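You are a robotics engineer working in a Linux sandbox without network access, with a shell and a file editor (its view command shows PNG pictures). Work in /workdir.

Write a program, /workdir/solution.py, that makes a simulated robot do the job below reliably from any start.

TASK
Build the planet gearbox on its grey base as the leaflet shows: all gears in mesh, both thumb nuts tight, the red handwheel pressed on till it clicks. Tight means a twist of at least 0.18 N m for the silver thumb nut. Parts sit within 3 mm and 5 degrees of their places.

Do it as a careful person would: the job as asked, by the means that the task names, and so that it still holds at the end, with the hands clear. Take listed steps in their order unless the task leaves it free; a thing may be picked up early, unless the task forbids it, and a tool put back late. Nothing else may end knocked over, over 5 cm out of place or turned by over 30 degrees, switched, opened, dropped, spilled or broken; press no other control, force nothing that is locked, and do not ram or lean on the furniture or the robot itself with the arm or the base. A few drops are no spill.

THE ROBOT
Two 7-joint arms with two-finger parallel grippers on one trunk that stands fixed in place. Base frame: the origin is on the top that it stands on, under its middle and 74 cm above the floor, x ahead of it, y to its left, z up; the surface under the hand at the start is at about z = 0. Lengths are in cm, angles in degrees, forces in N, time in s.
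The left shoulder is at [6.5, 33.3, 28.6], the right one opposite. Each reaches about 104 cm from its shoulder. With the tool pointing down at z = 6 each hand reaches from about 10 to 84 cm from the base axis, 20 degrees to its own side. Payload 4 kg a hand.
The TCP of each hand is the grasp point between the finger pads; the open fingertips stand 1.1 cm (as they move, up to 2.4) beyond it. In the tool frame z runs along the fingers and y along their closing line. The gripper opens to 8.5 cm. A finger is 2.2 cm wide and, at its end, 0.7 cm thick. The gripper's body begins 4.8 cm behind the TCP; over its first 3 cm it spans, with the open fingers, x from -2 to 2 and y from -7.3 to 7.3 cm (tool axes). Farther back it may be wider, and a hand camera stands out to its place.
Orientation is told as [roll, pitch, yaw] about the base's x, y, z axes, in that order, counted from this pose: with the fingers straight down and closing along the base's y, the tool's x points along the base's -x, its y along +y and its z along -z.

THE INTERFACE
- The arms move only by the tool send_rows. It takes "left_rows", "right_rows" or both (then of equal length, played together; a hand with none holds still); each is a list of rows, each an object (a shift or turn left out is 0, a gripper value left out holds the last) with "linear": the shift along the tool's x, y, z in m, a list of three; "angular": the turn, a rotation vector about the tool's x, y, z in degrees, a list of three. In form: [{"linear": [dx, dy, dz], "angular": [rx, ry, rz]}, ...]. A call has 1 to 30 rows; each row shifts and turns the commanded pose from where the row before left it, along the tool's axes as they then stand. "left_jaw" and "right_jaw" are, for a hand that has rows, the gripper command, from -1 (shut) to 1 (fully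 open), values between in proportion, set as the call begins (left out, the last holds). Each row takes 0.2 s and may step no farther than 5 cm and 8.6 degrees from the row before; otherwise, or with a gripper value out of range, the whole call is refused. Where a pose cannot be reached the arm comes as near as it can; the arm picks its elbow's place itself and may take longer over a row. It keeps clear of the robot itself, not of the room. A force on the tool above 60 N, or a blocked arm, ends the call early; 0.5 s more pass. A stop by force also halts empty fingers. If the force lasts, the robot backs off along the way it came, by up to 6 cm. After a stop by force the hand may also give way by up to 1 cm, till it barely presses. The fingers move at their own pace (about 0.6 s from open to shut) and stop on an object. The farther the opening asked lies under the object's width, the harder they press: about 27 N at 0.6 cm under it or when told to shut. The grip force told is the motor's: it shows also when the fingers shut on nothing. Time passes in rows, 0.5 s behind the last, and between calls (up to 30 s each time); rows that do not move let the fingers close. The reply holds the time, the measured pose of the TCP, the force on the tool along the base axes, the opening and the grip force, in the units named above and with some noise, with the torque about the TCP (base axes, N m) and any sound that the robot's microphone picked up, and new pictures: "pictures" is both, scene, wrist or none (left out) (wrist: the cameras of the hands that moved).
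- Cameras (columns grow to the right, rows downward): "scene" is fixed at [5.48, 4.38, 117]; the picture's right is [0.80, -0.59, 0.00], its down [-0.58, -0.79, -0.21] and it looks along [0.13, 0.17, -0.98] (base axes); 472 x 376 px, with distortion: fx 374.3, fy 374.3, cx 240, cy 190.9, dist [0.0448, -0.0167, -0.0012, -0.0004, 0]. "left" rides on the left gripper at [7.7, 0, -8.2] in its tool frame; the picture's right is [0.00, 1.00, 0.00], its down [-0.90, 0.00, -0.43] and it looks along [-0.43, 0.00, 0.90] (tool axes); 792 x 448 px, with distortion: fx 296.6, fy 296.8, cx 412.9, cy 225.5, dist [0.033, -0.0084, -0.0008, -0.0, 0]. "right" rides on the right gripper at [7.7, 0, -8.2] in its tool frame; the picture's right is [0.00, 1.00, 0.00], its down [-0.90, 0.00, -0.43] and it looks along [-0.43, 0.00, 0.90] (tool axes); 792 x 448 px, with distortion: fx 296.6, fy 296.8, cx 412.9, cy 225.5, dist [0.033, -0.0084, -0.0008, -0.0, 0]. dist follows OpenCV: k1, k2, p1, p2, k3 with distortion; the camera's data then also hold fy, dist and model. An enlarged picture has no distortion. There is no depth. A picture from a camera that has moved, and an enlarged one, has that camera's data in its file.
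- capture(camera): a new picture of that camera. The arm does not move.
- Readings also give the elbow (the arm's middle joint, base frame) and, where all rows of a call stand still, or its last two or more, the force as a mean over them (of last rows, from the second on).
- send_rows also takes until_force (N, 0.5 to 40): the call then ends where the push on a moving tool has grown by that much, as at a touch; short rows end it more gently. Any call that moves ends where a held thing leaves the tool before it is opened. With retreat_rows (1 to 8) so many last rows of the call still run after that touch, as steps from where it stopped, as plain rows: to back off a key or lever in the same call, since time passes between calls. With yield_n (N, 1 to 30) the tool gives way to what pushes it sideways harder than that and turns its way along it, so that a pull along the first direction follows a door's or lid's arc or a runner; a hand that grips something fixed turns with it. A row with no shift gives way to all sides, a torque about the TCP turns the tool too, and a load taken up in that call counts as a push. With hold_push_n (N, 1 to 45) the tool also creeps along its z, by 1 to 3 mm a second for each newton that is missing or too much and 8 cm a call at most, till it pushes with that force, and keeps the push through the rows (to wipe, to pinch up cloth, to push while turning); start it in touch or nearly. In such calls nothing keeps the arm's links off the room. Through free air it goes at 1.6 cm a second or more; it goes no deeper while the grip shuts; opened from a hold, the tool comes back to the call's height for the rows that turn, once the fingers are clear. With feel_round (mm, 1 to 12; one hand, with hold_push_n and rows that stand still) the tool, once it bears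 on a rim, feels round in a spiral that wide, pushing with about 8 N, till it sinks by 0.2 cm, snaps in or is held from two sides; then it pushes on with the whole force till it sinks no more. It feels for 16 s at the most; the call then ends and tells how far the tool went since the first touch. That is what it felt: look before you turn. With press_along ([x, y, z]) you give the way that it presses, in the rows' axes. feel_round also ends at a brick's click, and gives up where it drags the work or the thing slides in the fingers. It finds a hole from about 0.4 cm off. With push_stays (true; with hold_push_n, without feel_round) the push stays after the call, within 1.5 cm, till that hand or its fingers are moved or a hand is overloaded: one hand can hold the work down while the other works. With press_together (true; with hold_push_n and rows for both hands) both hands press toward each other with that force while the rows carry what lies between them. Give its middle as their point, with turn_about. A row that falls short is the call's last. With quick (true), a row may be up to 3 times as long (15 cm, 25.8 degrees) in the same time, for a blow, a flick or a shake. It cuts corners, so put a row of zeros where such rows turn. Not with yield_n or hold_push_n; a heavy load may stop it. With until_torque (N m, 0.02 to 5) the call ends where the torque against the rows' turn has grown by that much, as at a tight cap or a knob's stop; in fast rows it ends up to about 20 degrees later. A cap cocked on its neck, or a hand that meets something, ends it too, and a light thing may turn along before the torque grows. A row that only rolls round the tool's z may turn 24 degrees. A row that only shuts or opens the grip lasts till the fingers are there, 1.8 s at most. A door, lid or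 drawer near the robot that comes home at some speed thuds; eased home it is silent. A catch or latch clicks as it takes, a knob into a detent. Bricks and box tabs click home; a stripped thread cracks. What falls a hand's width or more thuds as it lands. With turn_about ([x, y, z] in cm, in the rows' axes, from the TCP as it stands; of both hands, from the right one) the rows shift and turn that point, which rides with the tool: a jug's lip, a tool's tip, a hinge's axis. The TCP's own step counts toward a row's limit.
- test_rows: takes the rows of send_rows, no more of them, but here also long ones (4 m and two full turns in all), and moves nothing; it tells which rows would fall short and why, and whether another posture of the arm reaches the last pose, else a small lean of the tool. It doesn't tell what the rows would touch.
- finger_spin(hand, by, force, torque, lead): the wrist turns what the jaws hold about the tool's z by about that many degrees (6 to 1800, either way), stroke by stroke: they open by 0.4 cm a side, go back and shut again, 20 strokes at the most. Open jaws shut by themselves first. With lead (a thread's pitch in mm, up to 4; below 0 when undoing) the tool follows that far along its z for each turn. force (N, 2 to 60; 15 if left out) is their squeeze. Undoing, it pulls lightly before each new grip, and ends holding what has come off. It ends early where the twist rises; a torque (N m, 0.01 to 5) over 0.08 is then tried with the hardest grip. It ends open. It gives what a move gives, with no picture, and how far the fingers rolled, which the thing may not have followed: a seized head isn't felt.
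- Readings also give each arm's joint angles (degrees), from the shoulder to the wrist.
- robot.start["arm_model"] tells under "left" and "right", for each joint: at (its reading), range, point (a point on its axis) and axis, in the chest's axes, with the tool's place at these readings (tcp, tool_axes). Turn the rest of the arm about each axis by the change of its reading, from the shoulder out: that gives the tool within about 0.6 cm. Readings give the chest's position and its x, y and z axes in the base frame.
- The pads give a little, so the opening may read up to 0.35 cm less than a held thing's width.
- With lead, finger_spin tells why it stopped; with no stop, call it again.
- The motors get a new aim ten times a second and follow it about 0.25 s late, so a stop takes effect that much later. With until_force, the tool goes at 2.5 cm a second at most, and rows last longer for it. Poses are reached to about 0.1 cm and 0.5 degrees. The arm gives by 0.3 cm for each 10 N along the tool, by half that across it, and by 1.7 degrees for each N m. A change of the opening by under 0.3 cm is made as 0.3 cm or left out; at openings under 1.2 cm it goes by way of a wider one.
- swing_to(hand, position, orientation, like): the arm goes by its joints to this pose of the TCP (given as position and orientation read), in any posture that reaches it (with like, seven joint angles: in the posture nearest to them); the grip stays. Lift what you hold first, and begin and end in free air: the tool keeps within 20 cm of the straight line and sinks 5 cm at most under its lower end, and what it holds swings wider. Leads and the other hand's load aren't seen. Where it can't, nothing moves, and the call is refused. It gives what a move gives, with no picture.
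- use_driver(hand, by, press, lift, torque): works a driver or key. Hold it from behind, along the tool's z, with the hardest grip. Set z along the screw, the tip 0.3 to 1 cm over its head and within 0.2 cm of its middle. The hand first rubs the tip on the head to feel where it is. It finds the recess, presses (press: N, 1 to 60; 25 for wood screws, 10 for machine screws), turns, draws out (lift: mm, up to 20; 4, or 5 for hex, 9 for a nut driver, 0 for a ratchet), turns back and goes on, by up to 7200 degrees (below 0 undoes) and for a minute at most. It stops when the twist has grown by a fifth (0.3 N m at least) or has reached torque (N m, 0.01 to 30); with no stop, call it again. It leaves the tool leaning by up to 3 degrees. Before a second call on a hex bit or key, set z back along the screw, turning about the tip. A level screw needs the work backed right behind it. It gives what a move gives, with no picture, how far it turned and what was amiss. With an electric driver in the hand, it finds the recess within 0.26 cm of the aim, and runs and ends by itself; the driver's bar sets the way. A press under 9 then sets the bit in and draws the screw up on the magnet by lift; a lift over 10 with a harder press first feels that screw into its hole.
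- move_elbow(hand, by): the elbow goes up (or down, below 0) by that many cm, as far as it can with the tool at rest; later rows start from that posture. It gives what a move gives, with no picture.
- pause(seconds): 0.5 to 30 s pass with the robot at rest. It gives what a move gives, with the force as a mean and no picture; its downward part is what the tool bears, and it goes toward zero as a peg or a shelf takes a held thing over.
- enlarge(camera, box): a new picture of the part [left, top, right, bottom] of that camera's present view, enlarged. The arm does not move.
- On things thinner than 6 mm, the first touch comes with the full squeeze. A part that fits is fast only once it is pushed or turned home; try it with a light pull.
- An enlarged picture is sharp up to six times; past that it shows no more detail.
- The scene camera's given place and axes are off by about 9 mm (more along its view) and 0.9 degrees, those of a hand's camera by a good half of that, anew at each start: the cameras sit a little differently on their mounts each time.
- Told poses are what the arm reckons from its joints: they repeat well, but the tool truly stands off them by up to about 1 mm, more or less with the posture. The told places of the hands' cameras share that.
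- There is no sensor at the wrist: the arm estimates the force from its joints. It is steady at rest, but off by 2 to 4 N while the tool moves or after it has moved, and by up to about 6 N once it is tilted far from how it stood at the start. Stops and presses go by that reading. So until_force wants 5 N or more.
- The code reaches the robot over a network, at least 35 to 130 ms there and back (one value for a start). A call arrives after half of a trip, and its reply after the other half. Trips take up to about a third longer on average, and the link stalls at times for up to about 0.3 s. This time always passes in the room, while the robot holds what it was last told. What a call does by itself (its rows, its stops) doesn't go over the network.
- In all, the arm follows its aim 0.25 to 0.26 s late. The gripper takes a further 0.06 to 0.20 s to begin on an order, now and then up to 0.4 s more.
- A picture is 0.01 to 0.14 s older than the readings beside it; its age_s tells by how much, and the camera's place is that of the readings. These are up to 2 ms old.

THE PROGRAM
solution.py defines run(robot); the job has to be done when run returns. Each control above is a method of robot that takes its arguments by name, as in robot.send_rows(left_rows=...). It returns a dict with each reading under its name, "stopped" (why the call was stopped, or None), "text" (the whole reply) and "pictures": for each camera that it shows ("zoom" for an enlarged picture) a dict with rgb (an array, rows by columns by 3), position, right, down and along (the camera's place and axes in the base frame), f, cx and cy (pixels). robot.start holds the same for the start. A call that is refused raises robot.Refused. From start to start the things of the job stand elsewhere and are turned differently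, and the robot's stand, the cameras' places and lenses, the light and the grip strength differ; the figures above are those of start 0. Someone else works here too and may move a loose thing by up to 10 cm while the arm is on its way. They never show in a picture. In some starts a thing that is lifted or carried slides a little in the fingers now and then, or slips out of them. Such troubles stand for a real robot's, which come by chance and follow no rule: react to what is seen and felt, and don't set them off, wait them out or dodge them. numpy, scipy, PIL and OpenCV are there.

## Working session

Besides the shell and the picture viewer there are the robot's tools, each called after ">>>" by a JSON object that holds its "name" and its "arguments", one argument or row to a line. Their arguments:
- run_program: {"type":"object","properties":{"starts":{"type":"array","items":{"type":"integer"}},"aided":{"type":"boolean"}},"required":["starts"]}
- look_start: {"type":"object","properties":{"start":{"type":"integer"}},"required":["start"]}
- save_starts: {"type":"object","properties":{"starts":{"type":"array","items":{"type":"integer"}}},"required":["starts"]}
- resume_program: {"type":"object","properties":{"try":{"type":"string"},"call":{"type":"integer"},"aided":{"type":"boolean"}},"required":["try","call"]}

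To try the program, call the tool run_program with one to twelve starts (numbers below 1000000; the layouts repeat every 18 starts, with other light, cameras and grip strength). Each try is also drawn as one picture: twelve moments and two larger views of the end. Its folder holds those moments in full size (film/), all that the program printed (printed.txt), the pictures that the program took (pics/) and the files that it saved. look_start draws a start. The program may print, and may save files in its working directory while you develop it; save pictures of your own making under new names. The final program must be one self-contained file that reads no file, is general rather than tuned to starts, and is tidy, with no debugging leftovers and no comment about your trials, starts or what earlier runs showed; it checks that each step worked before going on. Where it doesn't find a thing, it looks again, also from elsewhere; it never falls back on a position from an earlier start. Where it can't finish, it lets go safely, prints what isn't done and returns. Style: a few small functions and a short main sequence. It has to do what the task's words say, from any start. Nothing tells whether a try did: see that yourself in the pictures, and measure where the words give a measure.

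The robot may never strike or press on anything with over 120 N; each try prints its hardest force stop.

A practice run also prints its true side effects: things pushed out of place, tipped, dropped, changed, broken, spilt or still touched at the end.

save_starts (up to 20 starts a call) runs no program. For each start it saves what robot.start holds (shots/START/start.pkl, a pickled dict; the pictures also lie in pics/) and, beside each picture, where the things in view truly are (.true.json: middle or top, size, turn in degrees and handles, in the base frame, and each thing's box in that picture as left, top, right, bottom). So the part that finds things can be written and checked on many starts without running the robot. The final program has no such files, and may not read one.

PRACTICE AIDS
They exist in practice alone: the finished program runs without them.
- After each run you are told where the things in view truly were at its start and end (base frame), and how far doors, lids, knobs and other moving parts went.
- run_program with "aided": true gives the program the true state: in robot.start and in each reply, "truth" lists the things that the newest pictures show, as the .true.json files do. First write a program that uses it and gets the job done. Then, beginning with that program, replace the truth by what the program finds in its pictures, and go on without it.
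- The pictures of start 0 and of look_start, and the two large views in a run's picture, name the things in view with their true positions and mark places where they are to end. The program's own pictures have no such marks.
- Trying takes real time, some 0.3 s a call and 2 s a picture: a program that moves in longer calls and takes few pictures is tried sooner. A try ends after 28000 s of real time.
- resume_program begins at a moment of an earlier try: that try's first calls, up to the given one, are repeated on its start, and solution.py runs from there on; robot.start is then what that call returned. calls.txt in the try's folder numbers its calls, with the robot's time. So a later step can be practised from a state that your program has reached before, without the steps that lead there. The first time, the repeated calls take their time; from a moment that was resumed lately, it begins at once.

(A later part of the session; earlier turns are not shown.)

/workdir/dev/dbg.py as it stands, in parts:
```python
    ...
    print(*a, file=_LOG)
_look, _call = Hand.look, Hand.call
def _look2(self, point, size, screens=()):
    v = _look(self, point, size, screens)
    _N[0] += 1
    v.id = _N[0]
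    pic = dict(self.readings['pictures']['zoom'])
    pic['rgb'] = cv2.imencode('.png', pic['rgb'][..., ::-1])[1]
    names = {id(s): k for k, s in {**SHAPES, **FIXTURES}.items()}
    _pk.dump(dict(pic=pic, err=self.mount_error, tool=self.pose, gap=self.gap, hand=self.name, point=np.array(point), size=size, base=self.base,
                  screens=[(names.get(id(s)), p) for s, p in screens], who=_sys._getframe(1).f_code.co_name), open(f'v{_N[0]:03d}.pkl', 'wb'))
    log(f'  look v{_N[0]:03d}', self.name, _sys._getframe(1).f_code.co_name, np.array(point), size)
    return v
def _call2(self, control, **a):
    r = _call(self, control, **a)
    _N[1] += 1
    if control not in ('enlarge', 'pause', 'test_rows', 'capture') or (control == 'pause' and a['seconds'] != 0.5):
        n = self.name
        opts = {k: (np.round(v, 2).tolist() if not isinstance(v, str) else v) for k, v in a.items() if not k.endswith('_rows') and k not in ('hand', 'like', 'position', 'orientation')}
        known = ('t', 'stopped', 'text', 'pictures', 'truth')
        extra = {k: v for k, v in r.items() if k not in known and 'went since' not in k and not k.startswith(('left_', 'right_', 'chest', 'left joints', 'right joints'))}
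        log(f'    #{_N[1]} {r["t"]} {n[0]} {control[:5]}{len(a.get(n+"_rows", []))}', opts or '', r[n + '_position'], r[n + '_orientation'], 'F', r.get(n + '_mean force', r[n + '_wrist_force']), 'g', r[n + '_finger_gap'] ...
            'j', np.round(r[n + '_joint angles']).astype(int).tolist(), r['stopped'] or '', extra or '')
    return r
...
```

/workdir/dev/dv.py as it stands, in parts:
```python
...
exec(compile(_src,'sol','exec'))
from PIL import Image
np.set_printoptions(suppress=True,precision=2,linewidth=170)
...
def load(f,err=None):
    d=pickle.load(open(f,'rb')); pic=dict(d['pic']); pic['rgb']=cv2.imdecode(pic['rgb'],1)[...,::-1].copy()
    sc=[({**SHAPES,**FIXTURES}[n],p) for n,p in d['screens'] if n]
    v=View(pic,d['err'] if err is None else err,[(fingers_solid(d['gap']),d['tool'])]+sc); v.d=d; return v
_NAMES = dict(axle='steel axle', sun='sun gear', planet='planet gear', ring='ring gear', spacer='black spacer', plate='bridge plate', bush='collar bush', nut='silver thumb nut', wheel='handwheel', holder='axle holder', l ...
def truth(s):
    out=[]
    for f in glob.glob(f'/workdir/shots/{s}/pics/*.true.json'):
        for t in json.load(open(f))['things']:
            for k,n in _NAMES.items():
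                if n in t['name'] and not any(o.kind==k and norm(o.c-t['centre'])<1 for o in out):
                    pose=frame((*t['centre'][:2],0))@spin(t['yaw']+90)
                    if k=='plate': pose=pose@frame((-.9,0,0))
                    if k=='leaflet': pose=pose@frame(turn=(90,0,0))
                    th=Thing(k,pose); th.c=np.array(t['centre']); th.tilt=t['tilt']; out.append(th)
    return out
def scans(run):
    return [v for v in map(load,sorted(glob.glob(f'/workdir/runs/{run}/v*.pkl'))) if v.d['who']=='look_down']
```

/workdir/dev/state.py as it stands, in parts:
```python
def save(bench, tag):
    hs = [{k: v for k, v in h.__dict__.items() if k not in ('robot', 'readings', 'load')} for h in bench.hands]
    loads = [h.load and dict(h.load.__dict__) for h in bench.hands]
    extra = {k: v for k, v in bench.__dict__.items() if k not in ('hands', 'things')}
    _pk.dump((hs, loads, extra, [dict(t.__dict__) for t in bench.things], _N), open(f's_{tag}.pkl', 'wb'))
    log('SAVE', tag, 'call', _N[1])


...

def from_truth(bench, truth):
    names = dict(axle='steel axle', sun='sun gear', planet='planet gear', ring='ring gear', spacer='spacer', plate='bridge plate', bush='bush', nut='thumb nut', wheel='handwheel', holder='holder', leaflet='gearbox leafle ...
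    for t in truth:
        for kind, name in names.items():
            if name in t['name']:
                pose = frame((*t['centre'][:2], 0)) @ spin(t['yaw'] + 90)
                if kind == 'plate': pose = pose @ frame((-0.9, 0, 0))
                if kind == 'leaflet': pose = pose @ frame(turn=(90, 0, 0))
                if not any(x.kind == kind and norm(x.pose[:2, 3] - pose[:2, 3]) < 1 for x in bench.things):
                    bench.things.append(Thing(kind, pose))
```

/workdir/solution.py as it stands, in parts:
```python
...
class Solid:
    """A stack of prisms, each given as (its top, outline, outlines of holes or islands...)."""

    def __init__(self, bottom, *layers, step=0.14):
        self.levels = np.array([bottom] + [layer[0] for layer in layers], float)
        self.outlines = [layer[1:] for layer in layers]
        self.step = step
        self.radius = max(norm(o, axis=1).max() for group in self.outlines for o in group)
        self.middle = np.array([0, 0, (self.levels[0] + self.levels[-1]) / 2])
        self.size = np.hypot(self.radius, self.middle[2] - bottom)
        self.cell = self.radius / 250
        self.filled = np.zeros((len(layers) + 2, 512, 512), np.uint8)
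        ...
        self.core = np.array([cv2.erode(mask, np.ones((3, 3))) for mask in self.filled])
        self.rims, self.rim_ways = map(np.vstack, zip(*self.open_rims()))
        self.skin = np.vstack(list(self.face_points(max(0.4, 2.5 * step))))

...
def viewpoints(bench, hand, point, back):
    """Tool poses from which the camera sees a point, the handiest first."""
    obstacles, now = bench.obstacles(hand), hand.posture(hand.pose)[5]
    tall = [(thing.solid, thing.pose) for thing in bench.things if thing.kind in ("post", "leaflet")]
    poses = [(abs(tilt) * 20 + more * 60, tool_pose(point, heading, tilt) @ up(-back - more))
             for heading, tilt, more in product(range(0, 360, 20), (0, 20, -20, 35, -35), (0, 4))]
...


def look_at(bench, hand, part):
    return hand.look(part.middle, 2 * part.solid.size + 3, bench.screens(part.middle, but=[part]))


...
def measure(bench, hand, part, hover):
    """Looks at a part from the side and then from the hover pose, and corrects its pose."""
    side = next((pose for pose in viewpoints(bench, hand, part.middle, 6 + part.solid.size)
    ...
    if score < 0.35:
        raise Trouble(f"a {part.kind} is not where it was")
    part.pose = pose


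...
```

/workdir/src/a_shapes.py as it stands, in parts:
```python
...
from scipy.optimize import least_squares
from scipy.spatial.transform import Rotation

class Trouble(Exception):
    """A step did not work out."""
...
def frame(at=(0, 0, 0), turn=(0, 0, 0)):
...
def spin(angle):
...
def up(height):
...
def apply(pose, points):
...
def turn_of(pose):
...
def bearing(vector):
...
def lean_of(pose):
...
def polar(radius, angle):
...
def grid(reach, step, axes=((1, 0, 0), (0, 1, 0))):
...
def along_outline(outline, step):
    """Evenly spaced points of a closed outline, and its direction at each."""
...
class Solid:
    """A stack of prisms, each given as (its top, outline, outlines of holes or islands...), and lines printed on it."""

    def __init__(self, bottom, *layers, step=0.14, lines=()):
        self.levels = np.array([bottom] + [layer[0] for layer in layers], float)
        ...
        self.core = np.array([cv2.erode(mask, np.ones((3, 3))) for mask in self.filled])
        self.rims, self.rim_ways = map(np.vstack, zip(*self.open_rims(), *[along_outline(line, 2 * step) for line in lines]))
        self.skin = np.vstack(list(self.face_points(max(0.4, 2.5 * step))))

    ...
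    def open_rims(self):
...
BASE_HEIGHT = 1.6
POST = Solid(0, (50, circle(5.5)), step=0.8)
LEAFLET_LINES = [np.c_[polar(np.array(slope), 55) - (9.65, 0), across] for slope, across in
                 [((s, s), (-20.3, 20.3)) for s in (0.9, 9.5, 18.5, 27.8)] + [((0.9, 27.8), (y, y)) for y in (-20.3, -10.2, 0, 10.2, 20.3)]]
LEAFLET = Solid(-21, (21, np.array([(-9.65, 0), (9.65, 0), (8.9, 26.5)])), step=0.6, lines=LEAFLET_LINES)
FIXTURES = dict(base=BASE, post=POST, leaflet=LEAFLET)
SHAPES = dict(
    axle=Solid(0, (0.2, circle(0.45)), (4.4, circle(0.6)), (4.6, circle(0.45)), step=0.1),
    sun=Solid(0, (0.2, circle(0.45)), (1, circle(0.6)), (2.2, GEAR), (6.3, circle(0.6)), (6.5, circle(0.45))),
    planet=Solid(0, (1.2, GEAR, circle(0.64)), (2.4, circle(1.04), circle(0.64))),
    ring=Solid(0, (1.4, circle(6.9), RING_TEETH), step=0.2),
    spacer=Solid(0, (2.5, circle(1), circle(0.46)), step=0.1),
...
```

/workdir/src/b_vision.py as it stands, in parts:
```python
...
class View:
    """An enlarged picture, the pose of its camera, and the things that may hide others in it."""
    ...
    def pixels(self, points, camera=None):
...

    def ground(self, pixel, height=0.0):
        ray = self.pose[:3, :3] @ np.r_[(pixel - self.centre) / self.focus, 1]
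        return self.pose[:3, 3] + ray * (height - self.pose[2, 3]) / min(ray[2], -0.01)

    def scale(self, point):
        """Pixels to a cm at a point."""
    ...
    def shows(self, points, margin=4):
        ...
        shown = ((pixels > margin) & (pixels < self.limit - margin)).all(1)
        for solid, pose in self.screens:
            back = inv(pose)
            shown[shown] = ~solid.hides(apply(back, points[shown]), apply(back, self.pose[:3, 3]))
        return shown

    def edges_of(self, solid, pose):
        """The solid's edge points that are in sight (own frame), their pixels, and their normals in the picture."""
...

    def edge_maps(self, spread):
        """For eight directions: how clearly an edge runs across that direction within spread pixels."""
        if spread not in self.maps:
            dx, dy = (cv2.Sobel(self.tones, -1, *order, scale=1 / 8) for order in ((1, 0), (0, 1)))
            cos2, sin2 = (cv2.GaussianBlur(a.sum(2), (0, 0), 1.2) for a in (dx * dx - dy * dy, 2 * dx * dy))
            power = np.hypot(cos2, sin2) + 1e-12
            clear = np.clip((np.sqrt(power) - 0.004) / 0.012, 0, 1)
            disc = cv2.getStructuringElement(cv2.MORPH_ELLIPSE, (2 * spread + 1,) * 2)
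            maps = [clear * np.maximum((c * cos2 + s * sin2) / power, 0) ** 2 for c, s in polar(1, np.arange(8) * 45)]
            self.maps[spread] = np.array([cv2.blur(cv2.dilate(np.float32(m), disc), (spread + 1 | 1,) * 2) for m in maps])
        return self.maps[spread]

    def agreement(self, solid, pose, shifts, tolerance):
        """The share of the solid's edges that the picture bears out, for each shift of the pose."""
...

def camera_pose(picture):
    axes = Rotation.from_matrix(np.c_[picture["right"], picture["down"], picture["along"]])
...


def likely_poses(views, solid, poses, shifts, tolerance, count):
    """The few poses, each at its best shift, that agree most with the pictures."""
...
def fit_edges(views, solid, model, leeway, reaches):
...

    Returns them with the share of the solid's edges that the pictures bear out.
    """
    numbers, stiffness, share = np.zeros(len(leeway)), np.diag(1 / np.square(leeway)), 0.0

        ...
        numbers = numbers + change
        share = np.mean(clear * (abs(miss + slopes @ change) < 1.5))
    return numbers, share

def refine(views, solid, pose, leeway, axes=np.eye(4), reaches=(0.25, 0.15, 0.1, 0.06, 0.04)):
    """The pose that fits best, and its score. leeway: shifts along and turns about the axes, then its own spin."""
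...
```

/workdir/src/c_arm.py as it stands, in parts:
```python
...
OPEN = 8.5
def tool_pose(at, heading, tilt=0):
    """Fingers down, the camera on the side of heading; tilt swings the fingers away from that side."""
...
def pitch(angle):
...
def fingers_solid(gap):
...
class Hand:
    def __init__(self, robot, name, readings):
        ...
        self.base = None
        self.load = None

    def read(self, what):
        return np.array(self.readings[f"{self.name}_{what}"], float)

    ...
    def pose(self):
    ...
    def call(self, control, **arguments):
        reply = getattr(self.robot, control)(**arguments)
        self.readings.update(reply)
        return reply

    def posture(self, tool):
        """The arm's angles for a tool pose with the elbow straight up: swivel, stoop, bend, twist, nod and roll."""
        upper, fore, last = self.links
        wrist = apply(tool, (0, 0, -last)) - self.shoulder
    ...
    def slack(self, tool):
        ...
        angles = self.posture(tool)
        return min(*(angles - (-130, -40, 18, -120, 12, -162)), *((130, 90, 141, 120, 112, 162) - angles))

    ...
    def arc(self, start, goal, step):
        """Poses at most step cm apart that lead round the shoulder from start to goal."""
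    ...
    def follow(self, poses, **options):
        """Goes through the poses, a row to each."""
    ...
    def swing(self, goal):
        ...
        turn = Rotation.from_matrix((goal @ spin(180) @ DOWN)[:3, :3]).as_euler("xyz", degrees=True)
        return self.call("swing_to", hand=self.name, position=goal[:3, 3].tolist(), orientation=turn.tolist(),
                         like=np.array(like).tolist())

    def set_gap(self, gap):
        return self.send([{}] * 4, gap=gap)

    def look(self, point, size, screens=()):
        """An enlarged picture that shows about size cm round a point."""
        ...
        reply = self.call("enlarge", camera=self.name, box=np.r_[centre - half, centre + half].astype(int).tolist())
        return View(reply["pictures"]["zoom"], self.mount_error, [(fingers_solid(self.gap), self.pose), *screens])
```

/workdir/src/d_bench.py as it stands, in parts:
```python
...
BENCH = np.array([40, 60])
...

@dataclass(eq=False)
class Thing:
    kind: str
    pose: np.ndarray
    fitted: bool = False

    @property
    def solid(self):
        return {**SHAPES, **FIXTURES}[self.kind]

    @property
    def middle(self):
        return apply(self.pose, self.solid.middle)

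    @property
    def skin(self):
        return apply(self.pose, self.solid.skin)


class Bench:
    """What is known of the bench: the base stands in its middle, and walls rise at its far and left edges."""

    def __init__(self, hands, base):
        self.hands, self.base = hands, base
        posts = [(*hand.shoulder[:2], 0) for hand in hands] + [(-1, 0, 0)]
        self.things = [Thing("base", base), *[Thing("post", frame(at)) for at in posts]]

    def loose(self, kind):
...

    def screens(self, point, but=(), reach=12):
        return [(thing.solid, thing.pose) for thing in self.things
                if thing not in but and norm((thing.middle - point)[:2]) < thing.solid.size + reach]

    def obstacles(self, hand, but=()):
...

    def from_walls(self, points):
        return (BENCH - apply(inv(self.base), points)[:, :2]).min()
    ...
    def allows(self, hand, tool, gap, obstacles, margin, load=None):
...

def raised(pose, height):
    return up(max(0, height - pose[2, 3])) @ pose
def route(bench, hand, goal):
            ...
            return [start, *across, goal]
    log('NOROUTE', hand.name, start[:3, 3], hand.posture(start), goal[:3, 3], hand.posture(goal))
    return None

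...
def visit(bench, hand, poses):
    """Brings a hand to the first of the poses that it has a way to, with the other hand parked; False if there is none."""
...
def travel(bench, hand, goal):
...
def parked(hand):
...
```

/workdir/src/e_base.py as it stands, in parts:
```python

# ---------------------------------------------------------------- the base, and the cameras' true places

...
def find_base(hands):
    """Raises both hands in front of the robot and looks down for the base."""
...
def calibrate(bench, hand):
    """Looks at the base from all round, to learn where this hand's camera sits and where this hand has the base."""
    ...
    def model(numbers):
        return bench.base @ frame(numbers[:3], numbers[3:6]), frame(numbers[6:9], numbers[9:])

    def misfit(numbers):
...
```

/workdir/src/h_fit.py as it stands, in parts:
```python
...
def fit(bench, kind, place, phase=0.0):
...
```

View /tmp/a.png

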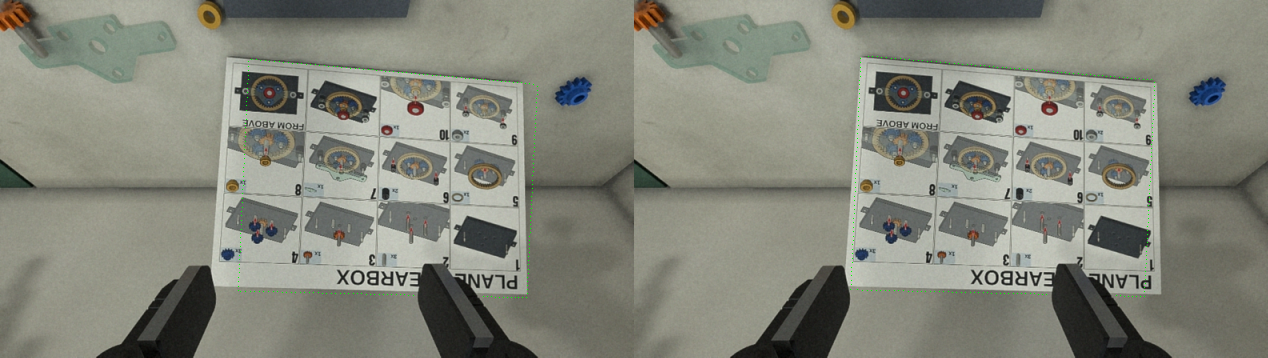

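```bash
cd /workdir && grep -h -A8 '"gearbox leaflet"' shots/14/pics/000_scene.true.json | head -30; python3 -c "
import json
for t in json.load(open('/workdir/shots/14/pics/000_scene.true.json'))['things']:
    if 'leaf' in t['name']: print(t)
"; cat > dev/t13.py <<'EOF'
exec(open('/workdir/dev/dv.py').read())
D=[]
for r in ['015_start11']+[f'016_start{s}' for s in (0,5,7,8,12,14)]:
    T=[t for t in truth(int(r.split('start')[1])) if t.kind=='leaflet'][0]
    v=[v for v in map(load,sorted(glob.glob(f'/workdir/runs/{r}/v01[3-6].pkl'))) if v.d['who']=='find_leaflet'][0]
    D.append((v,T.pose))
res=[]
sh=grid(.45,.15)
for x in np.arange(2,9.6,.75):
  for z in np.arange(24,30,.5):
   for w in (21,21.3):
    S=Solid(-w,(w,np.array([(-9.65,0),(9.65,0),(x,z)])),step=.6)
    res.append((np.mean([v.agreement(S,p,sh,.2).max() for v,p in D]),x,z,w))
for r in sorted(res)[::-1][:10]: print(np.round(r,3))
EOF
python3 dev/t13.py
```

```text
{"time_s": 0.0, "things": [{"name": "steel axle", "centre": [9.9, -13.5, 2.3], "size": [1.2, 1.2, 4.6], "yaw": -74.0, "tilt": 0, "foot_top_z": [0.0, 4.6], "box": [243, 263, 248, 272]}, {"name": "blue planet gear", "centre": [52.0, 40.5, 1.2], "size": [4.1, 4.1, 2.4], "yaw": -74.0, "tilt": 0, "foot_top_z": [0.0, 2.4], "box": [155, 66, 168, 79]}, {"name": "steel axle", "centre": [26.3, -40.0, 2.3], "size": [1.2, 1.2, 4.6], "yaw": 52.0, "tilt": 0, "foot_top_z": [0.0, 4.6], "box": [362, 258, 371, 266]}, {"name": "blue planet gear", "centre": [22.9, 46.8, 1.2], "size": [4.1, 4.1, 2.4], "yaw": 108.0, "tilt": 0, "foot_top_z": [0.0, 2.4], "box": [82, 126, 97, 140]}, {"name": "steel axle", "centre": [26.1, -0.8, 2.3], "size": [1.2, 1.2, 4.6], "yaw": -14.0, "tilt": 0, "foot_top_z": [0.0, 4.6], "box": [232, 189, 237, 199]}, {"name": "blue planet gear", "centre":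 [30.8, 22.9, 1.2], "size": [4.1, 4.1, 2.4], "yaw": 27.0, "tilt": 0, "foot_top_z": [0.0, 2.4], "box": [165, 140, 179, 155]}, {"name": "orange sun gear", "centre": [43.0, -32.8, 1.9], "size": [4.1, 4.1, 6.5], "yaw": 0.0, "tilt": 97, "foot_top_z": [-0.5, 4.3], "box": [356, 188, 372, 209]}, {"name": "plywood ring gear", "centre": [12.7, 15.1, 0.7], "size": [13.8, 13.6, 1.4], "yaw": -47.0, "tilt": 0, "foot_top_z": [0.0, 1.4], "box": [134, 186, 185, 235]}, {"name": "clear bridge plate", "centre": [46.3, -25.7, 0.5], "size": [20.2, 7.8, 0.9], "yaw": -83.0, "tilt": 0, "foot_top_z": [0.0, 0.9], "box": [309, 166, 381, 199]}, {"name": "black spacer", "centre": [18.4, -7.2, 1.3], "size": [2.0, 2.0, 2.5], "yaw": 1.0, "tilt": 0, "foot_top_z": [0.0, 2.5], "box": [237, 225, 245, 234]}, {"name": "black spacer", "centre": [17.6, -24.9, 1.3], "size": [2.0, 2.0, 2.5], "yaw": 0.0, "tilt": 0, "foot_top_z": [0.0, 2.5], "box": [294, 259, 303, 268]}, {"name": "brass collar bush", "centre": [41.7, -10.0, 0.9], "size": [2.6, 2.6, 1.7], "yaw": -125.0, "tilt": 0, "foot_top_z": [0.0, 1.7], "box": [284, 162, 294, 172]}, {"name": "silver thumb nut", "centre": [24.8, -30.2, 0.9], "size": [2.7, 2.7, 1.7], "yaw": -81.0, "tilt": 0, "foot_top_z": [0.0, 1.7], "box": [323, 245, 335, 256]}, {"name": "silver thumb nut", "centre": [18.9, 1.4, 0.9], "size": [2.7, 2.7, 1.7], "yaw": 162.0, "tilt": 0, "foot_top_z": [0.0, 1.7], "box": [209, 208, 220, 218]}, {"name": "red handwheel", "centre": [37.2, -49.3, 1.2], "size": [4.2, 4.2, 2.4], "yaw": 149.0, "tilt": 0, "foot_top_z": [0.0, 2.4], "box": [406, 236, 424, 249]}, {"name": "gearbox leaflet", "centre": [58.3, 10.5, 13.3], "size": [42.0, 19.3, 26.5], "yaw": -95.0, "tilt": 0, "foot_top_z": [0.0, 26.5], "box": [181, -2, 341, 154]}]}
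{'name': 'gearbox leaflet', 'centre': [58.3, 10.5, 13.3], 'size': [42.0, 19.3, 26.5], 'yaw': -95.0, 'tilt': 0, 'foot_top_z': [0.0, 26.5], 'box': [181, -2, 341, 154]}
[ 0.99  5.   26.5  21.  ]
[ 0.99  5.75 26.   21.3 ]
[ 0.98  5.   26.   21.  ]
[ 0.98  5.   26.5  21.3 ]
[ 0.98  5.75 26.5  21.3 ]
[ 0.98  5.   26.   21.3 ]
[ 0.98  4.25 26.5  21.  ]
[ 0.98  5.75 26.   21.  ]
[ 0.98  5.75 26.5  21.  ]
[ 0.98  6.5  26.5  21.3 ]
```

```bash
cd /workdir && python3 - <<'EOF'
s=open('src/a_shapes.py').read()
s=s.replace('step=0.14, lines=()):','step=0.14):')
s=s.replace('''zip(*self.open_rims(), *[along_outline(line, 2 * step) for line in lines]))''','zip(*self.open_rims()))')
s=s.replace('''islands...), and lines printed on it."""''','''islands...)."""''')
i=s.index('LEAFLET_LINES'); j=s.index('FIXTURES =')
s=s[:i]+'''LEAFLET = Solid(-21, (21, np.array([(-9.65, 0), (9.65, 0), (5.1, 26.5)])), step=0.6)
'''+s[j:]
open('src/a_shapes.py','w').write(s)
s=open('src/b_vision.py').read()
s=s.replace('''    def ground(self, pixel, height=0.0):
        ray = self.pose[:3, :3] @ np.r_[(pixel - self.centre) / self.focus, 1]
        return self.pose[:3, 3] + ray * (height - self.pose[2, 3]) / min(ray[2], -0.01)
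''','''    def ground(self, pixels, height=0.0):
        rays = (pixels - self.centre) / self.focus @ self.pose[:3, :2].T + self.pose[:3, 2]
        return self.pose[:3, 3] + rays * (height - self.pose[2, 3]) / np.minimum(rays[..., 2:], -0.01)
''')
s=s.replace('''    def edge_maps(self, spread):
        """For eight directions: how clearly an edge runs across that direction within spread pixels."""
        if spread not in self.maps:
            dx, dy = (cv2.Sobel(self.tones, -1, *order, scale=1 / 8) for order in ((1, 0), (0, 1)))
            cos2, sin2 = (cv2.GaussianBlur(a.sum(2), (0, 0), 1.2) for a in (dx * dx - dy * dy, 2 * dx * dy))
            power = np.hypot(cos2, sin2) + 1e-12
            clear = np.clip((np.sqrt(power) - 0.004) / 0.012, 0, 1)
            disc = cv2.getStructuringElement(cv2.MORPH_ELLIPSE, (2 * spread + 1,) * 2)
            maps = [clear * np.maximum((c * cos2 + s * sin2) / power, 0) ** 2 for c, s in polar(1, np.arange(8) * 45)]
            self.maps[spread] = np.array([cv2.blur(cv2.dilate(np.float32(m), disc), (spread + 1 | 1,) * 2) for m in maps])
        return self.maps[spread]
''','''    def edge_field(self):
        """For each pixel: how strong an edge is there, and the cosine and sine of twice its direction."""
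        dx, dy = (cv2.Sobel(self.tones, -1, *order, scale=1 / 8) for order in ((1, 0), (0, 1)))
        cos2, sin2 = (cv2.GaussianBlur(a.sum(2), (0, 0), 1.2) for a in (dx * dx - dy * dy, 2 * dx * dy))
        power = np.hypot(cos2, sin2) + 1e-12
        return np.sqrt(power), cos2 / power, sin2 / power

    def edge_maps(self, spread):
        """For eight directions: how clearly an edge runs across that direction within spread pixels."""
        if spread not in self.maps:
            strength, cos2, sin2 = self.edge_field()
            clear = np.clip((strength - 0.004) / 0.012, 0, 1)
            maps = [clear * np.maximum(c * cos2 + s * sin2, 0) ** 2 for c, s in polar(1, np.arange(8) * 45)]
            self.maps[spread] = np.array([cv2.blur(widen(m, spread), (spread + 1 | 1,) * 2) for m in maps])
        return self.maps[spread]
''')
s=s.replace('''def camera_pose(picture):''','''def widen(image, reach):
    return cv2.dilate(np.float32(image), cv2.getStructuringElement(cv2.MORPH_ELLIPSE, (2 * reach + 1,) * 2))


def camera_pose(picture):''')
open('src/b_vision.py','w').write(s)
EOF
cat > dev/t14.py <<'EOF'
exec(open('/workdir/dev/dv.py').read())
# how the parts stand out in the scan views
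for s in (0,5,7,8,12,14):
    T=truth(s); out=[]; noise=[]
    for v in scans(f'016_start{s}'):
        st=v.edge_field()[0]; noise.append(np.percentile(st,[30,50]))
        for t in T:
            if t.kind in('axle','nut') and v.shows(np.array([t.c]),25)[0]:
                u=v.pixels(t.c).astype(int); p=st[u[1]-22:u[1]+22,u[0]-22:u[0]+22]
                out.append(f"{t.kind[0]}:{p.max():.2f}/{(p>.015).sum()}/{(p>.025).sum()}")
    print(s,np.round(np.median(noise,0),4).tolist(),' '.join(out))
EOF
python3 dev/t14.py
```

```text
0 [0.0026, 0.0037] a:0.20/805/654 n:0.39/1609/1473 a:0.14/1437/905 n:0.34/1194/1094 a:0.11/958/662 n:0.30/1391/1256 a:0.22/1226/709
5 [0.0043, 0.006] a:0.28/1085/845 n:0.41/1392/1225 n:0.43/1535/1395 n:0.42/1480/1287 a:0.22/1059/618
7 [0.0051, 0.0065] n:0.43/1556/1435 a:0.23/1579/996 a:0.29/1644/1478 a:0.15/964/686 n:0.34/1533/1371 a:0.13/1227/686 n:0.32/1200/952 a:0.07/861/443
8 [0.0049, 0.0064] a:0.34/1000/654 n:0.34/1292/1185 n:0.33/1603/1392 a:0.35/1454/1213 n:0.37/1306/1208 a:0.10/865/608
12 [0.0029, 0.0038] a:0.22/1100/662 a:0.15/966/760 n:0.30/1554/1346 n:0.29/1412/1233 n:0.34/1339/1160
14 [0.005, 0.0069] a:0.18/1453/1159 n:0.30/1526/1356 a:0.20/1201/1079 n:0.29/1385/1258 a:0.12/1202/705 a:0.23/1143/740 n:0.38/1613/1370
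```

```bash
cd /workdir && cp -r src /tmp/src_old && python3 - <<'EOF'
s=open('src/b_vision.py').read()
s=s.replace('''    Returns them with the share of the solid's edges that the pictures bear out.''','''    Returns them with a score: the share of the solid's edges that the worst of the pictures bears out.''')
s=s.replace('''np.diag(1 / np.square(leeway)), 0.0''','''np.diag(1 / np.square(leeway)), 0.0''')
s=s.replace('''        share = np.mean(clear * (abs(miss + slopes @ change) < 1.5))
''','''        borne = clear * (abs(miss + slopes @ change) < 1.5)
        share = min(map(np.mean, np.split(borne, np.cumsum([len(match[-1]) for match in matches])[:-1])))
''')
open('src/b_vision.py','w').write(s)

s=open('src/c_arm.py').read()
s=s.replace('''        self.load = None

''','''        self.load = None
        self.heard = ""

''')
s=s.replace('''        reply = getattr(self.robot, control)(**arguments)
        self.readings.update(reply)
''','''        try:
            reply = getattr(self.robot, control)(**arguments)
        except self.robot.Refused as refusal:
            raise Trouble(f"{control} was refused: {refusal}") from None
        self.readings.update(reply)
        self.heard += str(reply.get("heard", ""))
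''')
s=s.replace('(-130, -40, 18, -120, 12, -162)','(-115, -40, 18, -120, 12, -162)').replace('(130, 90, 141, 120, 112, 162)','(115, 90, 141, 120, 112, 162)')
s=s.replace('''        return self.call("swing_to", hand=self.name, position=goal[:3, 3].tolist(), orientation=turn.tolist(),
                         like=np.array(like).tolist())
''','''        try:
            return self.call("swing_to", hand=self.name, position=goal[:3, 3].tolist(), orientation=turn.tolist(),
                             like=np.array(like).tolist())
        except Trouble as refusal:
            log('REFUSED', refusal)
            return self.follow(self.arc(self.pose, goal, 0.6))
''')
open('src/c_arm.py','w').write(s)

s=open('src/d_bench.py').read()
s=s.replace('''        self.things = [Thing("base", base), *[Thing("post", frame(at)) for at in posts]]
''','''        self.things = [Thing("base", base), *[Thing("post", frame(at)) for at in posts],
                       *[Thing("leaflet", self.leaflet_at(23, y, 0)) for y in (-12, 12)]]
        self.last_seen = base[:3, 3]

    def leaflet_at(self, x, y, angle):
        return self.base @ frame((x, y, -BASE_HEIGHT)) @ spin(angle) @ frame(turn=(90, 0, 0))

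    def forget(self, thing):
        self.things.remove(thing)
        self.last_seen = thing.middle
''')
s=s.replace('''    def from_walls(self, points):''','''    def within(self, points, margin):
        return (abs(apply(inv(self.base), points)[..., :2]) < BENCH - margin).all(-1)

    def spots(self, step, margin):
        """Points all over the bench's top."""
        spots = apply(self.base, grid(BENCH.max(), step) - (0, 0, BASE_HEIGHT))
        return spots[self.within(spots, margin)]

    def from_walls(self, points):''')
s=s.replace('''def raised(pose, height):''','''def room_round(spots, things):
    """How far each spot is from the nearest of the things, seen from above."""
    return KDTree(np.vstack([thing.skin[:, :2] for thing in things])).query(spots[:, :2])[0]


def raised(pose, height):''')
s=s.replace('''    log('NOROUTE', hand.name, start[:3, 3], hand.posture(start), goal[:3, 3], hand.posture(goal))
''','')
open('src/d_bench.py','w').write(s)

s=open('src/a_shapes.py').read()
s=s.replace('from scipy.spatial.transform','from scipy.spatial import KDTree\nfrom scipy.spatial.transform')
open('src/a_shapes.py','w').write(s)

s=open('src/e_base.py').read()
s=s.replace("the base, and the cameras' true places","the base, the cameras' true places and the leaflet")
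s+='''

def find_leaflet(bench):
    """Looks at the leaflet behind the base, and puts its true pose in place of the rough ones."""
    guesses = [bench.leaflet_at(26.5, y, angle) for y in range(-12, 13, 3) for angle in range(-10, 11)]
    for turn, tilt, hand in product((0, 15, -15), (30, 20), sorted(bench.hands, key=parked)):
        pose = bench.base @ tool_pose((4, 0, 34), 180 + turn, tilt)
        if bench.allows(hand, pose, OPEN, bench.obstacles(hand), 2) and visit(bench, hand, [pose]):
            view = hand.look(apply(bench.base, (24, 0, 8)), 55)
            pose = likely_poses([view], LEAFLET, guesses, grid(4, 0.15), 0.2, 1)[0]
            log('LEAFLET', pose[:3, 3], bearing(pose[:, 0]), view.agreement(LEAFLET, pose, np.zeros((1, 3)), 0.2)[0])
            if view.agreement(LEAFLET, pose, np.zeros((1, 3)), 0.2)[0] > 0.8:
                bench.things = [thing for thing in bench.things if thing.kind != "leaflet"] + [Thing("leaflet", pose)]
                return
'''
open('src/e_base.py','w').write(s)
EOF
cat > src/f_parts.py <<'EOF'


# ---------------------------------------------------------------- finding the parts

@dataclass
class Kind:
    count: int
    period: float       # the turn after which it looks the same again; 0 if it is round
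    two_way: bool       # whether either end may be up
    width: float = 0    # its width where it is gripped
    aside: float = 0    # how far that is from its axis
    tips: tuple = ()    # how far down it the fingertips go, in an upright grip and in a slanting one
    level: float = 0    # how high over the base it comes to rest
    entry: float = 0    # how high over that it first meets the gearbox


KINDS = dict(
    axle=Kind(3, 0, True, 1.2, 0, (2.2, 2), -1.2, 1.2),
    sun=Kind(1, 30, False, 1.2, 0, (3.6, 3.3), -1, 1),
    planet=Kind(3, 30, False, 2.08, 0, (1.35, 1.4), 0, 3.6),
    ring=Kind(1, 10, True, 1.7, 6.05, (0.25, 0.25), 0, 1.2),
    spacer=Kind(2, 0, True, 2, 0, (0.9, 0.4), 0, 4.7),
    plate=Kind(1, 360, True, 7.8, 0.9, (0.15, 0.15), 2.5, 3),
    bush=Kind(1, 0, False, 2.6, 0, (1, 0.4), 2.5, 3),
    nut=Kind(2, 0, False, 2.76, 0, (0.6, 0.3), 4.1, 0.6),
    wheel=Kind(1, 0, False, 4.34, 0, (1.1, 0.6), 4.5, 1),
    holder=Kind(1, 360, True),
)
TINTS = dict(holder=(0.33, -0.23), plate=(-0.13, -0.01), ring=(0.19, -0.22), sun=(0.62, -0.41), wheel=(1.25, 0.02),
             planet=(-0.55, 0.5), bush=(0.27, -0.56))
GREYS = ("nut", "spacer", "axle")
GOOD, POOR = 0.5, 0.35


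def stances(kind, leans):
    """Ways for a part to rest on the bench with its middle over the origin."""
    solid, period = SHAPES[kind], KINDS[kind].period
    turns = np.arange(0, period or 1, (30 if period == 360 else 12) / solid.radius)
    for lean in leans:
        for heading, turn in product(range(0, 360, 15), turns[::2]) if lean % 180 else product([0], turns):
            pose = spin(heading) @ pitch(lean) @ spin(turn) @ frame(-solid.middle)
            yield up(-apply(pose, solid.rims)[:, 2].min()) @ pose


def best_fit(views, kind, guesses, shifts, leeway):
    """The pose among the guesses and shifts that fits the pictures best, made exact, and its score."""
    solid = SHAPES[kind]
    tolerance = max(0.18, solid.size / 25)
    guesses = likely_poses(views, solid, guesses, shifts, tolerance, 12)
    guesses = likely_poses(views, solid, guesses, shifts / 4, tolerance / 2, 4)
    leeway = (*leeway, 5 * bool(KINDS[kind].period))
    return max((refine(views, solid, guess, leeway) for guess in guesses), key=lambda fit: fit[1])


def recognise(views, kinds, point, reach):
    """The thing that the pictures show about a point, or None. It stands on the bench, or else is tilted or lies on something."""
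    fits = []
    for leans, heights, leeway in (((0, 180), (0,), (0.5, 0.5, 0.1, 0.1, 0.1, 0)),
                                   ((0, 20, 38, 55, 72, 90, 108, 130, 155, 180), (0, 0.8, 1.6), (0.5, 0.5, 0.5, 8, 8, 8))):
        for kind in kinds:
            steepest = 0 if SHAPES[kind].size > 5 else 90 if KINDS[kind].two_way else 180
            guesses = [frame((*point[:2], 0)) @ pose for pose in stances(kind, [lean for lean in leans if lean <= steepest])]
            shifts = np.vstack([grid(reach, reach / 18) + (0, 0, height) for height in heights[:2 * len(views) - 1]])
            fits.append((*best_fit(views, kind, guesses, shifts, leeway), kind))
        pose, score, kind = max(fits, key=lambda fit: fit[1])
        if score > GOOD:
            break
    log('RECOGNISE', kind, apply(pose, SHAPES[kind].middle), round(lean_of(pose)), [(fit[2], round(float(fit[1]), 2)) for fit in fits])
    return Thing(kind, pose) if score > POOR else None


def patches(view, mask, height, least):
    """The middles of the patches of a mask that are at least so many square cm large."""
    _, _, sizes, middles = cv2.connectedComponentsWithStats(np.uint8(mask))
    points = view.ground(middles[1:], height)
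    return [point for point, size in zip(points, sizes[1:, -1]) if size > least * view.scale(point) ** 2]


def suspects(bench, view):
    """Yields the places of a wide view that the known things do not explain, each with the kinds that it might be."""
    ground = view.ground(np.dstack(np.meshgrid(*map(np.arange, view.limit + 1)))[::3, ::3])
    shown = bench.within(ground, 1.2) & view.shows(ground.reshape(-1, 3)).reshape(ground.shape[:2])
    shown = widen(~shown.repeat(3, 0).repeat(3, 1), 6)[:len(view.rgb), :len(view.rgb[0])] == 0
    if shown.mean() < 0.05:
        return
    tints = cv2.GaussianBlur(view.tones[..., 1:], (0, 0), 1.5)
    tints -= np.median(tints[shown], axis=0)
    unlike = np.array([norm(tints - tint, axis=2) / (0.4 * norm(tint) + 0.02) for tint in TINTS.values()])
    for kind, own in zip(TINTS, unlike):
        solid = SHAPES[kind]
        for point in patches(view, shown & (own < 1) & (own == unlike.min(0)), 1.2, solid.radius ** 2 / 7):
            known = [thing for thing in bench.things if thing.kind == kind]
            if len(known) < KINDS[kind].count and all(norm((thing.middle - point)[:2]) > 3 for thing in known):
                yield point, [kind]
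    explained = np.zeros(shown.shape)
    for thing in bench.things:
        explained[tuple(view.edges_of(thing.solid, thing.pose)[1].astype(int).T[::-1])] = 1
    edges = (view.edge_field()[0] > 0.025) & shown & (widen(explained, 8) == 0)
    for point in patches(view, widen(edges, 2), 1.5, 1.5):
        if all(norm((thing.middle - point)[:2]) > 1.5 for thing in bench.things if thing.kind in GREYS):
            yield point, GREYS


def viewpoints(bench, hand, point, back):
    """Tool poses from which the camera sees a point, the handiest first."""
    obstacles, now = bench.obstacles(hand), hand.posture(hand.pose)[5]
    tall = [(thing.solid, thing.pose) for thing in bench.things if thing.kind in ("post", "leaflet")]
    options = []
    for heading, tilt, more in product(range(0, 360, 20), (0, 20, -20, 35, -35), (0, 4)):
        pose = tool_pose(point, heading, tilt) @ up(-back - more)
        swivel, *_, roll = hand.posture(pose)
        options.append((20 * abs(tilt) + 60 * more + 30 * max(0, abs(swivel) - 85) + abs(roll - now), pose))
    for _, pose in sorted(options, key=lambda option: option[0]):
        eye = (pose @ hand.mount)[:3, 3]
        if bench.allows(hand, pose, hand.gap, obstacles, 1.5) and not any(
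                solid.hides(apply(inv(at), [point]), apply(inv(at), eye))[0] for solid, at in tall):
            yield pose


def look_over(bench, point, back):
    """Looks at the bench round a point with the handier hand, and notes what is there. Returns the view, if there is one."""
    for hand in sorted(bench.hands, key=lambda hand: norm((point - hand.shoulder)[:2]) + 18 * parked(hand)):
        if visit(bench, hand, viewpoints(bench, hand, point, back)):
            view = hand.look(point, back + 4, [(thing.solid, thing.pose) for thing in bench.things if thing.kind in ("post", "leaflet")])
            for place, kinds in suspects(bench, view):
                size = max(SHAPES[kind].size for kind in kinds)
                close = hand.look(place, 2.5 * size + 3, bench.screens(place, tall_only=True))
                bench.things += filter(None, [recognise([close], kinds, place, 1.2 + size / 2)])
            return view
    return None


def search(bench, back, wanted=None):
    """Looks the bench over, beginning where a part was last seen, and ends early once it has one of the wanted kind."""
    spots = bench.spots(4, 3)
    spots = spots[room_round(spots, [thing for thing in bench.things if thing.kind in ("post", "leaflet")]) > 2]
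    spots = spots[np.argsort(norm(spots - bench.last_seen, axis=1))]
    while len(spots) and not bench.loose(wanted):
        view = look_over(bench, spots[norm(spots - spots[0], axis=1) < 0.7 * back].mean(0), back)
        spots = spots[~((norm(spots - spots[0], axis=1) < 5) | (view is not None and view.shows(spots, 40)))]


def look_at(bench, hand, part):
    return hand.look(part.middle, 2 * part.solid.size + 3, bench.screens(part.middle, but=[part]))


def measure(bench, hand, part, hover):
    """Looks at a part from the side and then from the hover pose, and corrects its pose."""
    roll = hand.posture(hover)[5]
    sides = (pose for pose in viewpoints(bench, hand, part.middle, 6 + part.solid.size) if 60 < abs(hand.posture(pose)[5] - roll) < 130)
    views = [look_at(bench, hand, part)] if visit(bench, hand, sides) else []
    travel(bench, hand, hover)
    found = recognise(views + [look_at(bench, hand, part)], [part.kind], part.middle, 1.6)
    if found is None:
        bench.forget(part)
        raise Trouble(f"a {part.kind} is not where it was")
    part.pose = found.pose
EOF
python3 - <<'EOF'
s=open('/workdir/src/d_bench.py').read()
s=s.replace('''    def screens(self, point, but=(), reach=12):
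        return [(thing.solid, thing.pose) for thing in self.things
                if thing not in but and norm((thing.middle - point)[:2]) < thing.solid.size + reach]
''','''    def screens(self, part):
        """The things that may hide some of a part."""
        return [thing for thing in self.things if thing is not part and norm((thing.middle - part.middle)[:2]) < thing.solid.size + 12]

    def tall(self):
        return [thing for thing in self.things if thing.kind in ("post", "leaflet")]
''')
s=s.replace('''        return apply(self.pose, self.solid.skin)
''','''        return apply(self.pose, self.solid.skin)

    def hides(self, points, eye):
        return self.solid.hides(apply(inv(self.pose), points), apply(inv(self.pose), eye))
''')
# Thing moves to the shapes, with its solid as a field
i=s.index('@dataclass(eq=False)'); j=s.index('class Bench')
thing=s[i:j]; s=s[:i]+s[j:]
open('/workdir/src/d_bench.py','w').write(s)
a=open('/workdir/src/a_shapes.py').read()
a+='''

@dataclass(eq=False)
class Thing:
    kind: str
    pose: np.ndarray
    fitted: bool = False
    solid: Solid = None

    def __post_init__(self):
        self.solid = self.solid or {**SHAPES, **FIXTURES}[self.kind]

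    @property
    def middle(self):
        return apply(self.pose, self.solid.middle)

    @property
    def skin(self):
        return apply(self.pose, self.solid.skin)

    def hides(self, points, eye):
        return self.solid.hides(apply(inv(self.pose), points), apply(inv(self.pose), eye))
'''
open('/workdir/src/a_shapes.py','w').write(a)
v=open('/workdir/src/b_vision.py').read()
v=v.replace('''        for solid, pose in self.screens:
            back = inv(pose)
            shown[shown] = ~solid.hides(apply(back, points[shown]), apply(back, self.pose[:3, 3]))
''','''        for thing in self.screens:
            shown[shown] = ~thing.hides(points[shown], self.pose[:3, 3])
''')
open('/workdir/src/b_vision.py','w').write(v)
c=open('/workdir/src/c_arm.py').read()
c=c.replace('''        return View(reply["pictures"]["zoom"], self.mount_error, [(fingers_solid(self.gap), self.pose), *screens])''','''        return View(reply["pictures"]["zoom"], self.mount_error, [Thing("fingers", self.pose, solid=fingers_solid(self.gap)), *screens])''')
open('/workdir/src/c_arm.py','w').write(c)
f=open('/workdir/src/f_parts.py').read()
f=f.replace('''    tall = [(thing.solid, thing.pose) for thing in bench.things if thing.kind in ("post", "leaflet")]
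''','')
f=f.replace(''' and not any(
                solid.hides(apply(inv(at), [point]), apply(inv(at), eye))[0] for solid, at in tall):''',''' and not any(thing.hides([point], eye)[0] for thing in bench.tall()):''')
f=f.replace('''[(thing.solid, thing.pose) for thing in bench.things if thing.kind in ("post", "leaflet")])''','bench.tall())')
f=f.replace('bench.screens(place, tall_only=True)','bench.tall()')
f=f.replace('''[thing for thing in bench.things if thing.kind in ("post", "leaflet")]) > 2''','bench.tall()) > 2')
f=f.replace('bench.screens(part.middle, but=[part])','bench.screens(part)')
open('/workdir/src/f_parts.py','w').write(f)

d=open('/workdir/dev/dbg.py').read()
d=d.replace('''    names = {id(s): k for k, s in {**SHAPES, **FIXTURES}.items()}
''','').replace('''screens=[(names.get(id(s)), p) for s, p in screens], who''','''screens=[(t.kind, t.pose) for t in screens], things=[(t.kind, t.pose, t.fitted) for b in _B for t in b.things], load=self.load and (self.load.kind, self.load.pose), who''')
d=d.replace('''_look, _call =''','''_B = []
_binit = Bench.__init__
def _binit2(self, *a):
    _binit(self, *a); _B[:] = [self]
Bench.__init__ = _binit2
_look, _call =''')
d=d.replace("known = ('t',","known = ('t',").replace("'went since' not in k and","'went since' not in k and 'stopped' not in k and")
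open('/workdir/dev/dbg.py','w').write(d)
d=open('/workdir/dev/state.py').read()
d=d.replace('loads = [h.load and dict(h.load.__dict__) for h','td = lambda t: dict(kind=t.kind, pose=t.pose, fitted=t.fitted)\n    loads = [h.load and td(h.load) for h').replace('[dict(t.__dict__) for t in bench.things]','[td(t) for t in bench.things]')
d=d.replace('    return bench\n','    _B[:] = [bench]\n    return bench\n')
d=d[:d.index('def from_truth')]
open('/workdir/dev/state.py','w').write(d)
d=open('/workdir/dev/dv.py').read()
d=d.replace('''sc=[({**SHAPES,**FIXTURES}[n],p) for n,p in d['screens'] if n]''','''sc=[Thing(n,p) for n,p in d['screens'] if n]''').replace('''[(fingers_solid(d['gap']),d['tool'])]+sc''','''[Thing('fingers',d['tool'],solid=fingers_solid(d['gap']))]+sc''')
d=d.replace("from PIL","log=print\nfrom PIL").replace("v.d['who']=='look_down'","v.d['who'] in ('look_down','look_over') and v.d['size']>22 and v.d['size'] in (24,32)")
open('/workdir/dev/dv.py','w').write(d)
EOF
cat > dev/e4.py <<'EOF'


def run(robot):
    readings = dict(robot.start)
    hands = [Hand(robot, name, readings) for name in ("left", "right")]
    bench = Bench(hands, find_base(hands))
    for hand in hands[::-1]:
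        calibrate(bench, hand)
        log('CAL', hand.base[:3, 3], turn_of(hand.base), hand.mount_error[:3, 3], turn_of(hand.mount_error))
    find_leaflet(bench)
    save(bench, 'cal')
    search(bench, 28)
    save(bench, 'scan')
    log('COUNT', {k: len(bench.loose(k)) for k in KINDS if len(bench.loose(k)) != KINDS[k].count}, round(_tm.process_time()))
EOF
cat > dev/t15.py <<'EOF'
exec(open('/workdir/dev/dv.py').read())
class H: pass
for s in (0,5,7,8,12,14):
    V=scans(f'016_start{s}'); T=truth(s)
    hs=[H(),H()]; hs[0].shoulder=np.array([6.5,33.3,28]); hs[1].shoulder=np.array([6.5,-33.3,28])
    b=Bench(hs,V[0].d['base']); b.things=b.things[:4]+[t for t in T if t.kind=='leaflet']
    out=[]; t0=time.time()
    for v in V:
        v.screens=v.screens[:1]+b.tall()
        for p,kinds in suspects(b,v):
            m=[t for t in T if t.kind in kinds and norm((t.c-p)[:2])<1.2+t.solid.size/2 and t not in b.things]
            if m:
                log=lambda *a:0
                f=recognise([v],kinds,p,1.2+max(SHAPES[k].size for k in kinds)/2)
                if f: b.things.append(f); T.remove(m[0]); out.append(f'{f.kind}:{norm((m[0].c-p)[:2]):.1f}/{norm((m[0].c-f.middle)[:2]):.1f}')
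                else: out.append(f'FAIL {m[0].kind}')
            else:
                f=recognise([v],kinds,p,1.2+max(SHAPES[k].size for k in kinds)/2) if len(kinds)==1 else None
                if f: b.things.append(f)
                out.append(f'?{kinds[0]}{"+" if f else ""}{p[:2].round().astype(int).tolist()}')
    print(s,round(time.time()-t0),' '.join(out),'MISSING',[(t.kind,t.c) for t in T if t.kind!='leaflet'])
EOF
python3 dev/t15.py
```

```text
0 12 planet:0.1/0.2 ring:0.8/0.1 ?planet+[14, 48] planet:0.2/0.1 ?nut[52, 43] ?nut[26, 69] sun:0.9/1.7 ?nut[36, 7] ?nut[34, 14] ?nut[48, 15] ?nut[50, 16] ?nut[52, 58] ?nut[4, 4] ?nut[5, -3] ?nut[7, 1] axle:0.2/0.1 nut:0.5/0.1 spacer:0.9/0.0 holder:0.5/0.1 plate:1.1/0.9 wheel:0.2/0.1 nut:0.9/0.1 spacer:0.0/0.1 ?nut[34, 11] axle:0.6/0.1 ?nut[34, -19] axle:0.2/0.2 bush:0.2/0.2 ?nut[5, -3] ?nut[33, -19] ?nut[7, -26] ?nut[24, -34] ?nut[44, -11] ?nut[37, -22] ?nut[23, -19] ?nut[0, -34] ?nut[31, -24] MISSING []
5 13 planet:0.2/0.1 ?nut[11, 38] ?planet+[7, 23] ?nut[1, 31] ring:1.1/0.1 ?nut[22, -3] ?nut[7, 1] ?nut[-3, 11] ?nut[20, 37] planet:0.0/0.1 ?nut[33, 12] ?nut[15, -16] ?nut[19, -3] ?nut[31, 29] ?nut[5, -4] ?nut[14, -17] ?nut[6, -24] ?nut[7, -1] ?nut[1, 7] holder:0.7/0.2 wheel:0.5/0.3 bush:0.3/0.3 ?nut[36, -40] ?nut[25, -24] axle:0.3/0.1 ?nut[14, -17] ?nut[7, -2] ?nut[6, -24] ?nut[15, -54] plate:0.2/0.7 sun:1.2/1.9 nut:0.5/0.2 spacer:0.4/0.2 nut:0.7/0.2 ?nut[39, -26] ?nut[65, -21] ?nut[51, -36] ?nut[16, -51] axle:0.2/0.2 ?nut[29, -50] ?nut[18, -52] ?nut[12, -58] ?nut[15, -51] ?nut[50, -37] MISSING []
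7 12 planet:0.1/0.1 ?nut[10, 53] ?planet+[7, 52] ring:0.2/0.1 planet:0.3/0.1 ?nut[34, 24] spacer:0.4/0.1 ?nut[47, 14] ?nut[6, 1] spacer:0.1/0.2 holder:0.9/0.2 plate:1.8/1.0 nut:0.3/0.1 sun:0.1/0.1 wheel:1.8/0.4 axle:0.2/0.2 ?nut[14, -24] spacer:0.2/1.9 ?nut[34, 1] ?nut[7, 0] ?nut[3, -28] ?nut[0, -31] ?nut[5, 4] ?nut[35, -25] nut:0.4/0.2 ?nut[14, -26] ?nut[28, -10] ?nut[29, -5] ?nut[11, -26] ?nut[34, 1] bush:0.3/0.3 axle:0.8/0.1 ?nut[48, -29] MISSING []
8 12 planet:0.1/0.1 planet:0.1/0.1 ring:0.8/0.0 ?planet+[14, 24] ?nut[30, 19] ?nut[41, 4] sun:0.0/0.0 bush:0.1/0.1 ?nut[27, -8] ?nut[29, -4] nut:0.4/0.1 spacer:0.3/0.2 ?nut[7, -17] nut:0.4/0.1 ?nut[7, 0] ?nut[3, 6] holder:0.7/0.1 plate:0.8/0.9 spacer:0.2/0.1 ?nut[40, -21] spacer:0.3/0.1 spacer:1.1/2.6 ?nut[30, -9] ?nut[1, -30] ?nut[6, 1] ?nut[50, -16] ?nut[43, 0] ?nut[50, -16] wheel:0.4/0.2 ?nut[8, -23] axle:0.5/0.1 ?nut[30, -39] ?nut[8, -1] ?nut[34, -42] MISSING []
12 12 planet:0.2/0.1 planet:0.1/0.1 ?nut[0, 32] ring:0.8/0.1 ?nut[35, 4] ?nut[8, 1] planet:0.2/0.1 spacer:0.3/0.2 ?nut[7, 0] ?nut[16, -20] ?nut[4, -27] ?nut[-1, -33] ?nut[6, 3] holder:1.6/0.2 plate:1.8/0.8 sun:1.3/0.7 ?nut[16, -20] nut:0.4/0.2 nut:1.1/4.1 ?nut[28, -20] axle:0.1/0.2 ?nut[7, -1] ?nut[19, -3] ?nut[44, -38] ?nut[36, -26] ?nut[45, -35] ?nut[40, -28] ?nut[44, -29] nut:0.1/0.1 ?nut[16, -20] spacer:0.1/0.2 wheel:0.1/0.1 bush:0.4/0.1 ?nut[30, -53] ?nut[40, -27] MISSING []
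14 20 planet:1.0/0.1 planet:0.1/0.1 ring:2.8/0.2 planet:0.1/0.1 ?nut[35, 14] ?nut[1, 31] bush:0.1/0.2 ?nut[35, -13] ?nut[69, 10] ?nut[72, 6] spacer:0.2/0.1 axle:0.8/0.1 nut:0.2/0.0 ?nut[6, 0] ?nut[4, 5] ?nut[68, -2] ?nut[72, 6] ?holder+[34, -22] ?nut[43, -17] nut:0.3/0.2 ?nut[34, -9] spacer:0.1/0.1 ?nut[6, -26] axle:0.3/0.1 ?nut[6, -25] ?nut[0, -32] plate:0.6/1.0 sun:2.4/0.2 wheel:0.2/0.2 ?nut[66, -11] ?nut[40, -48] ?nut[43, -12] ?nut[29, -38] ?nut[67, -9] axle:0.3/0.1 ?nut[41, -36] MISSING []
```

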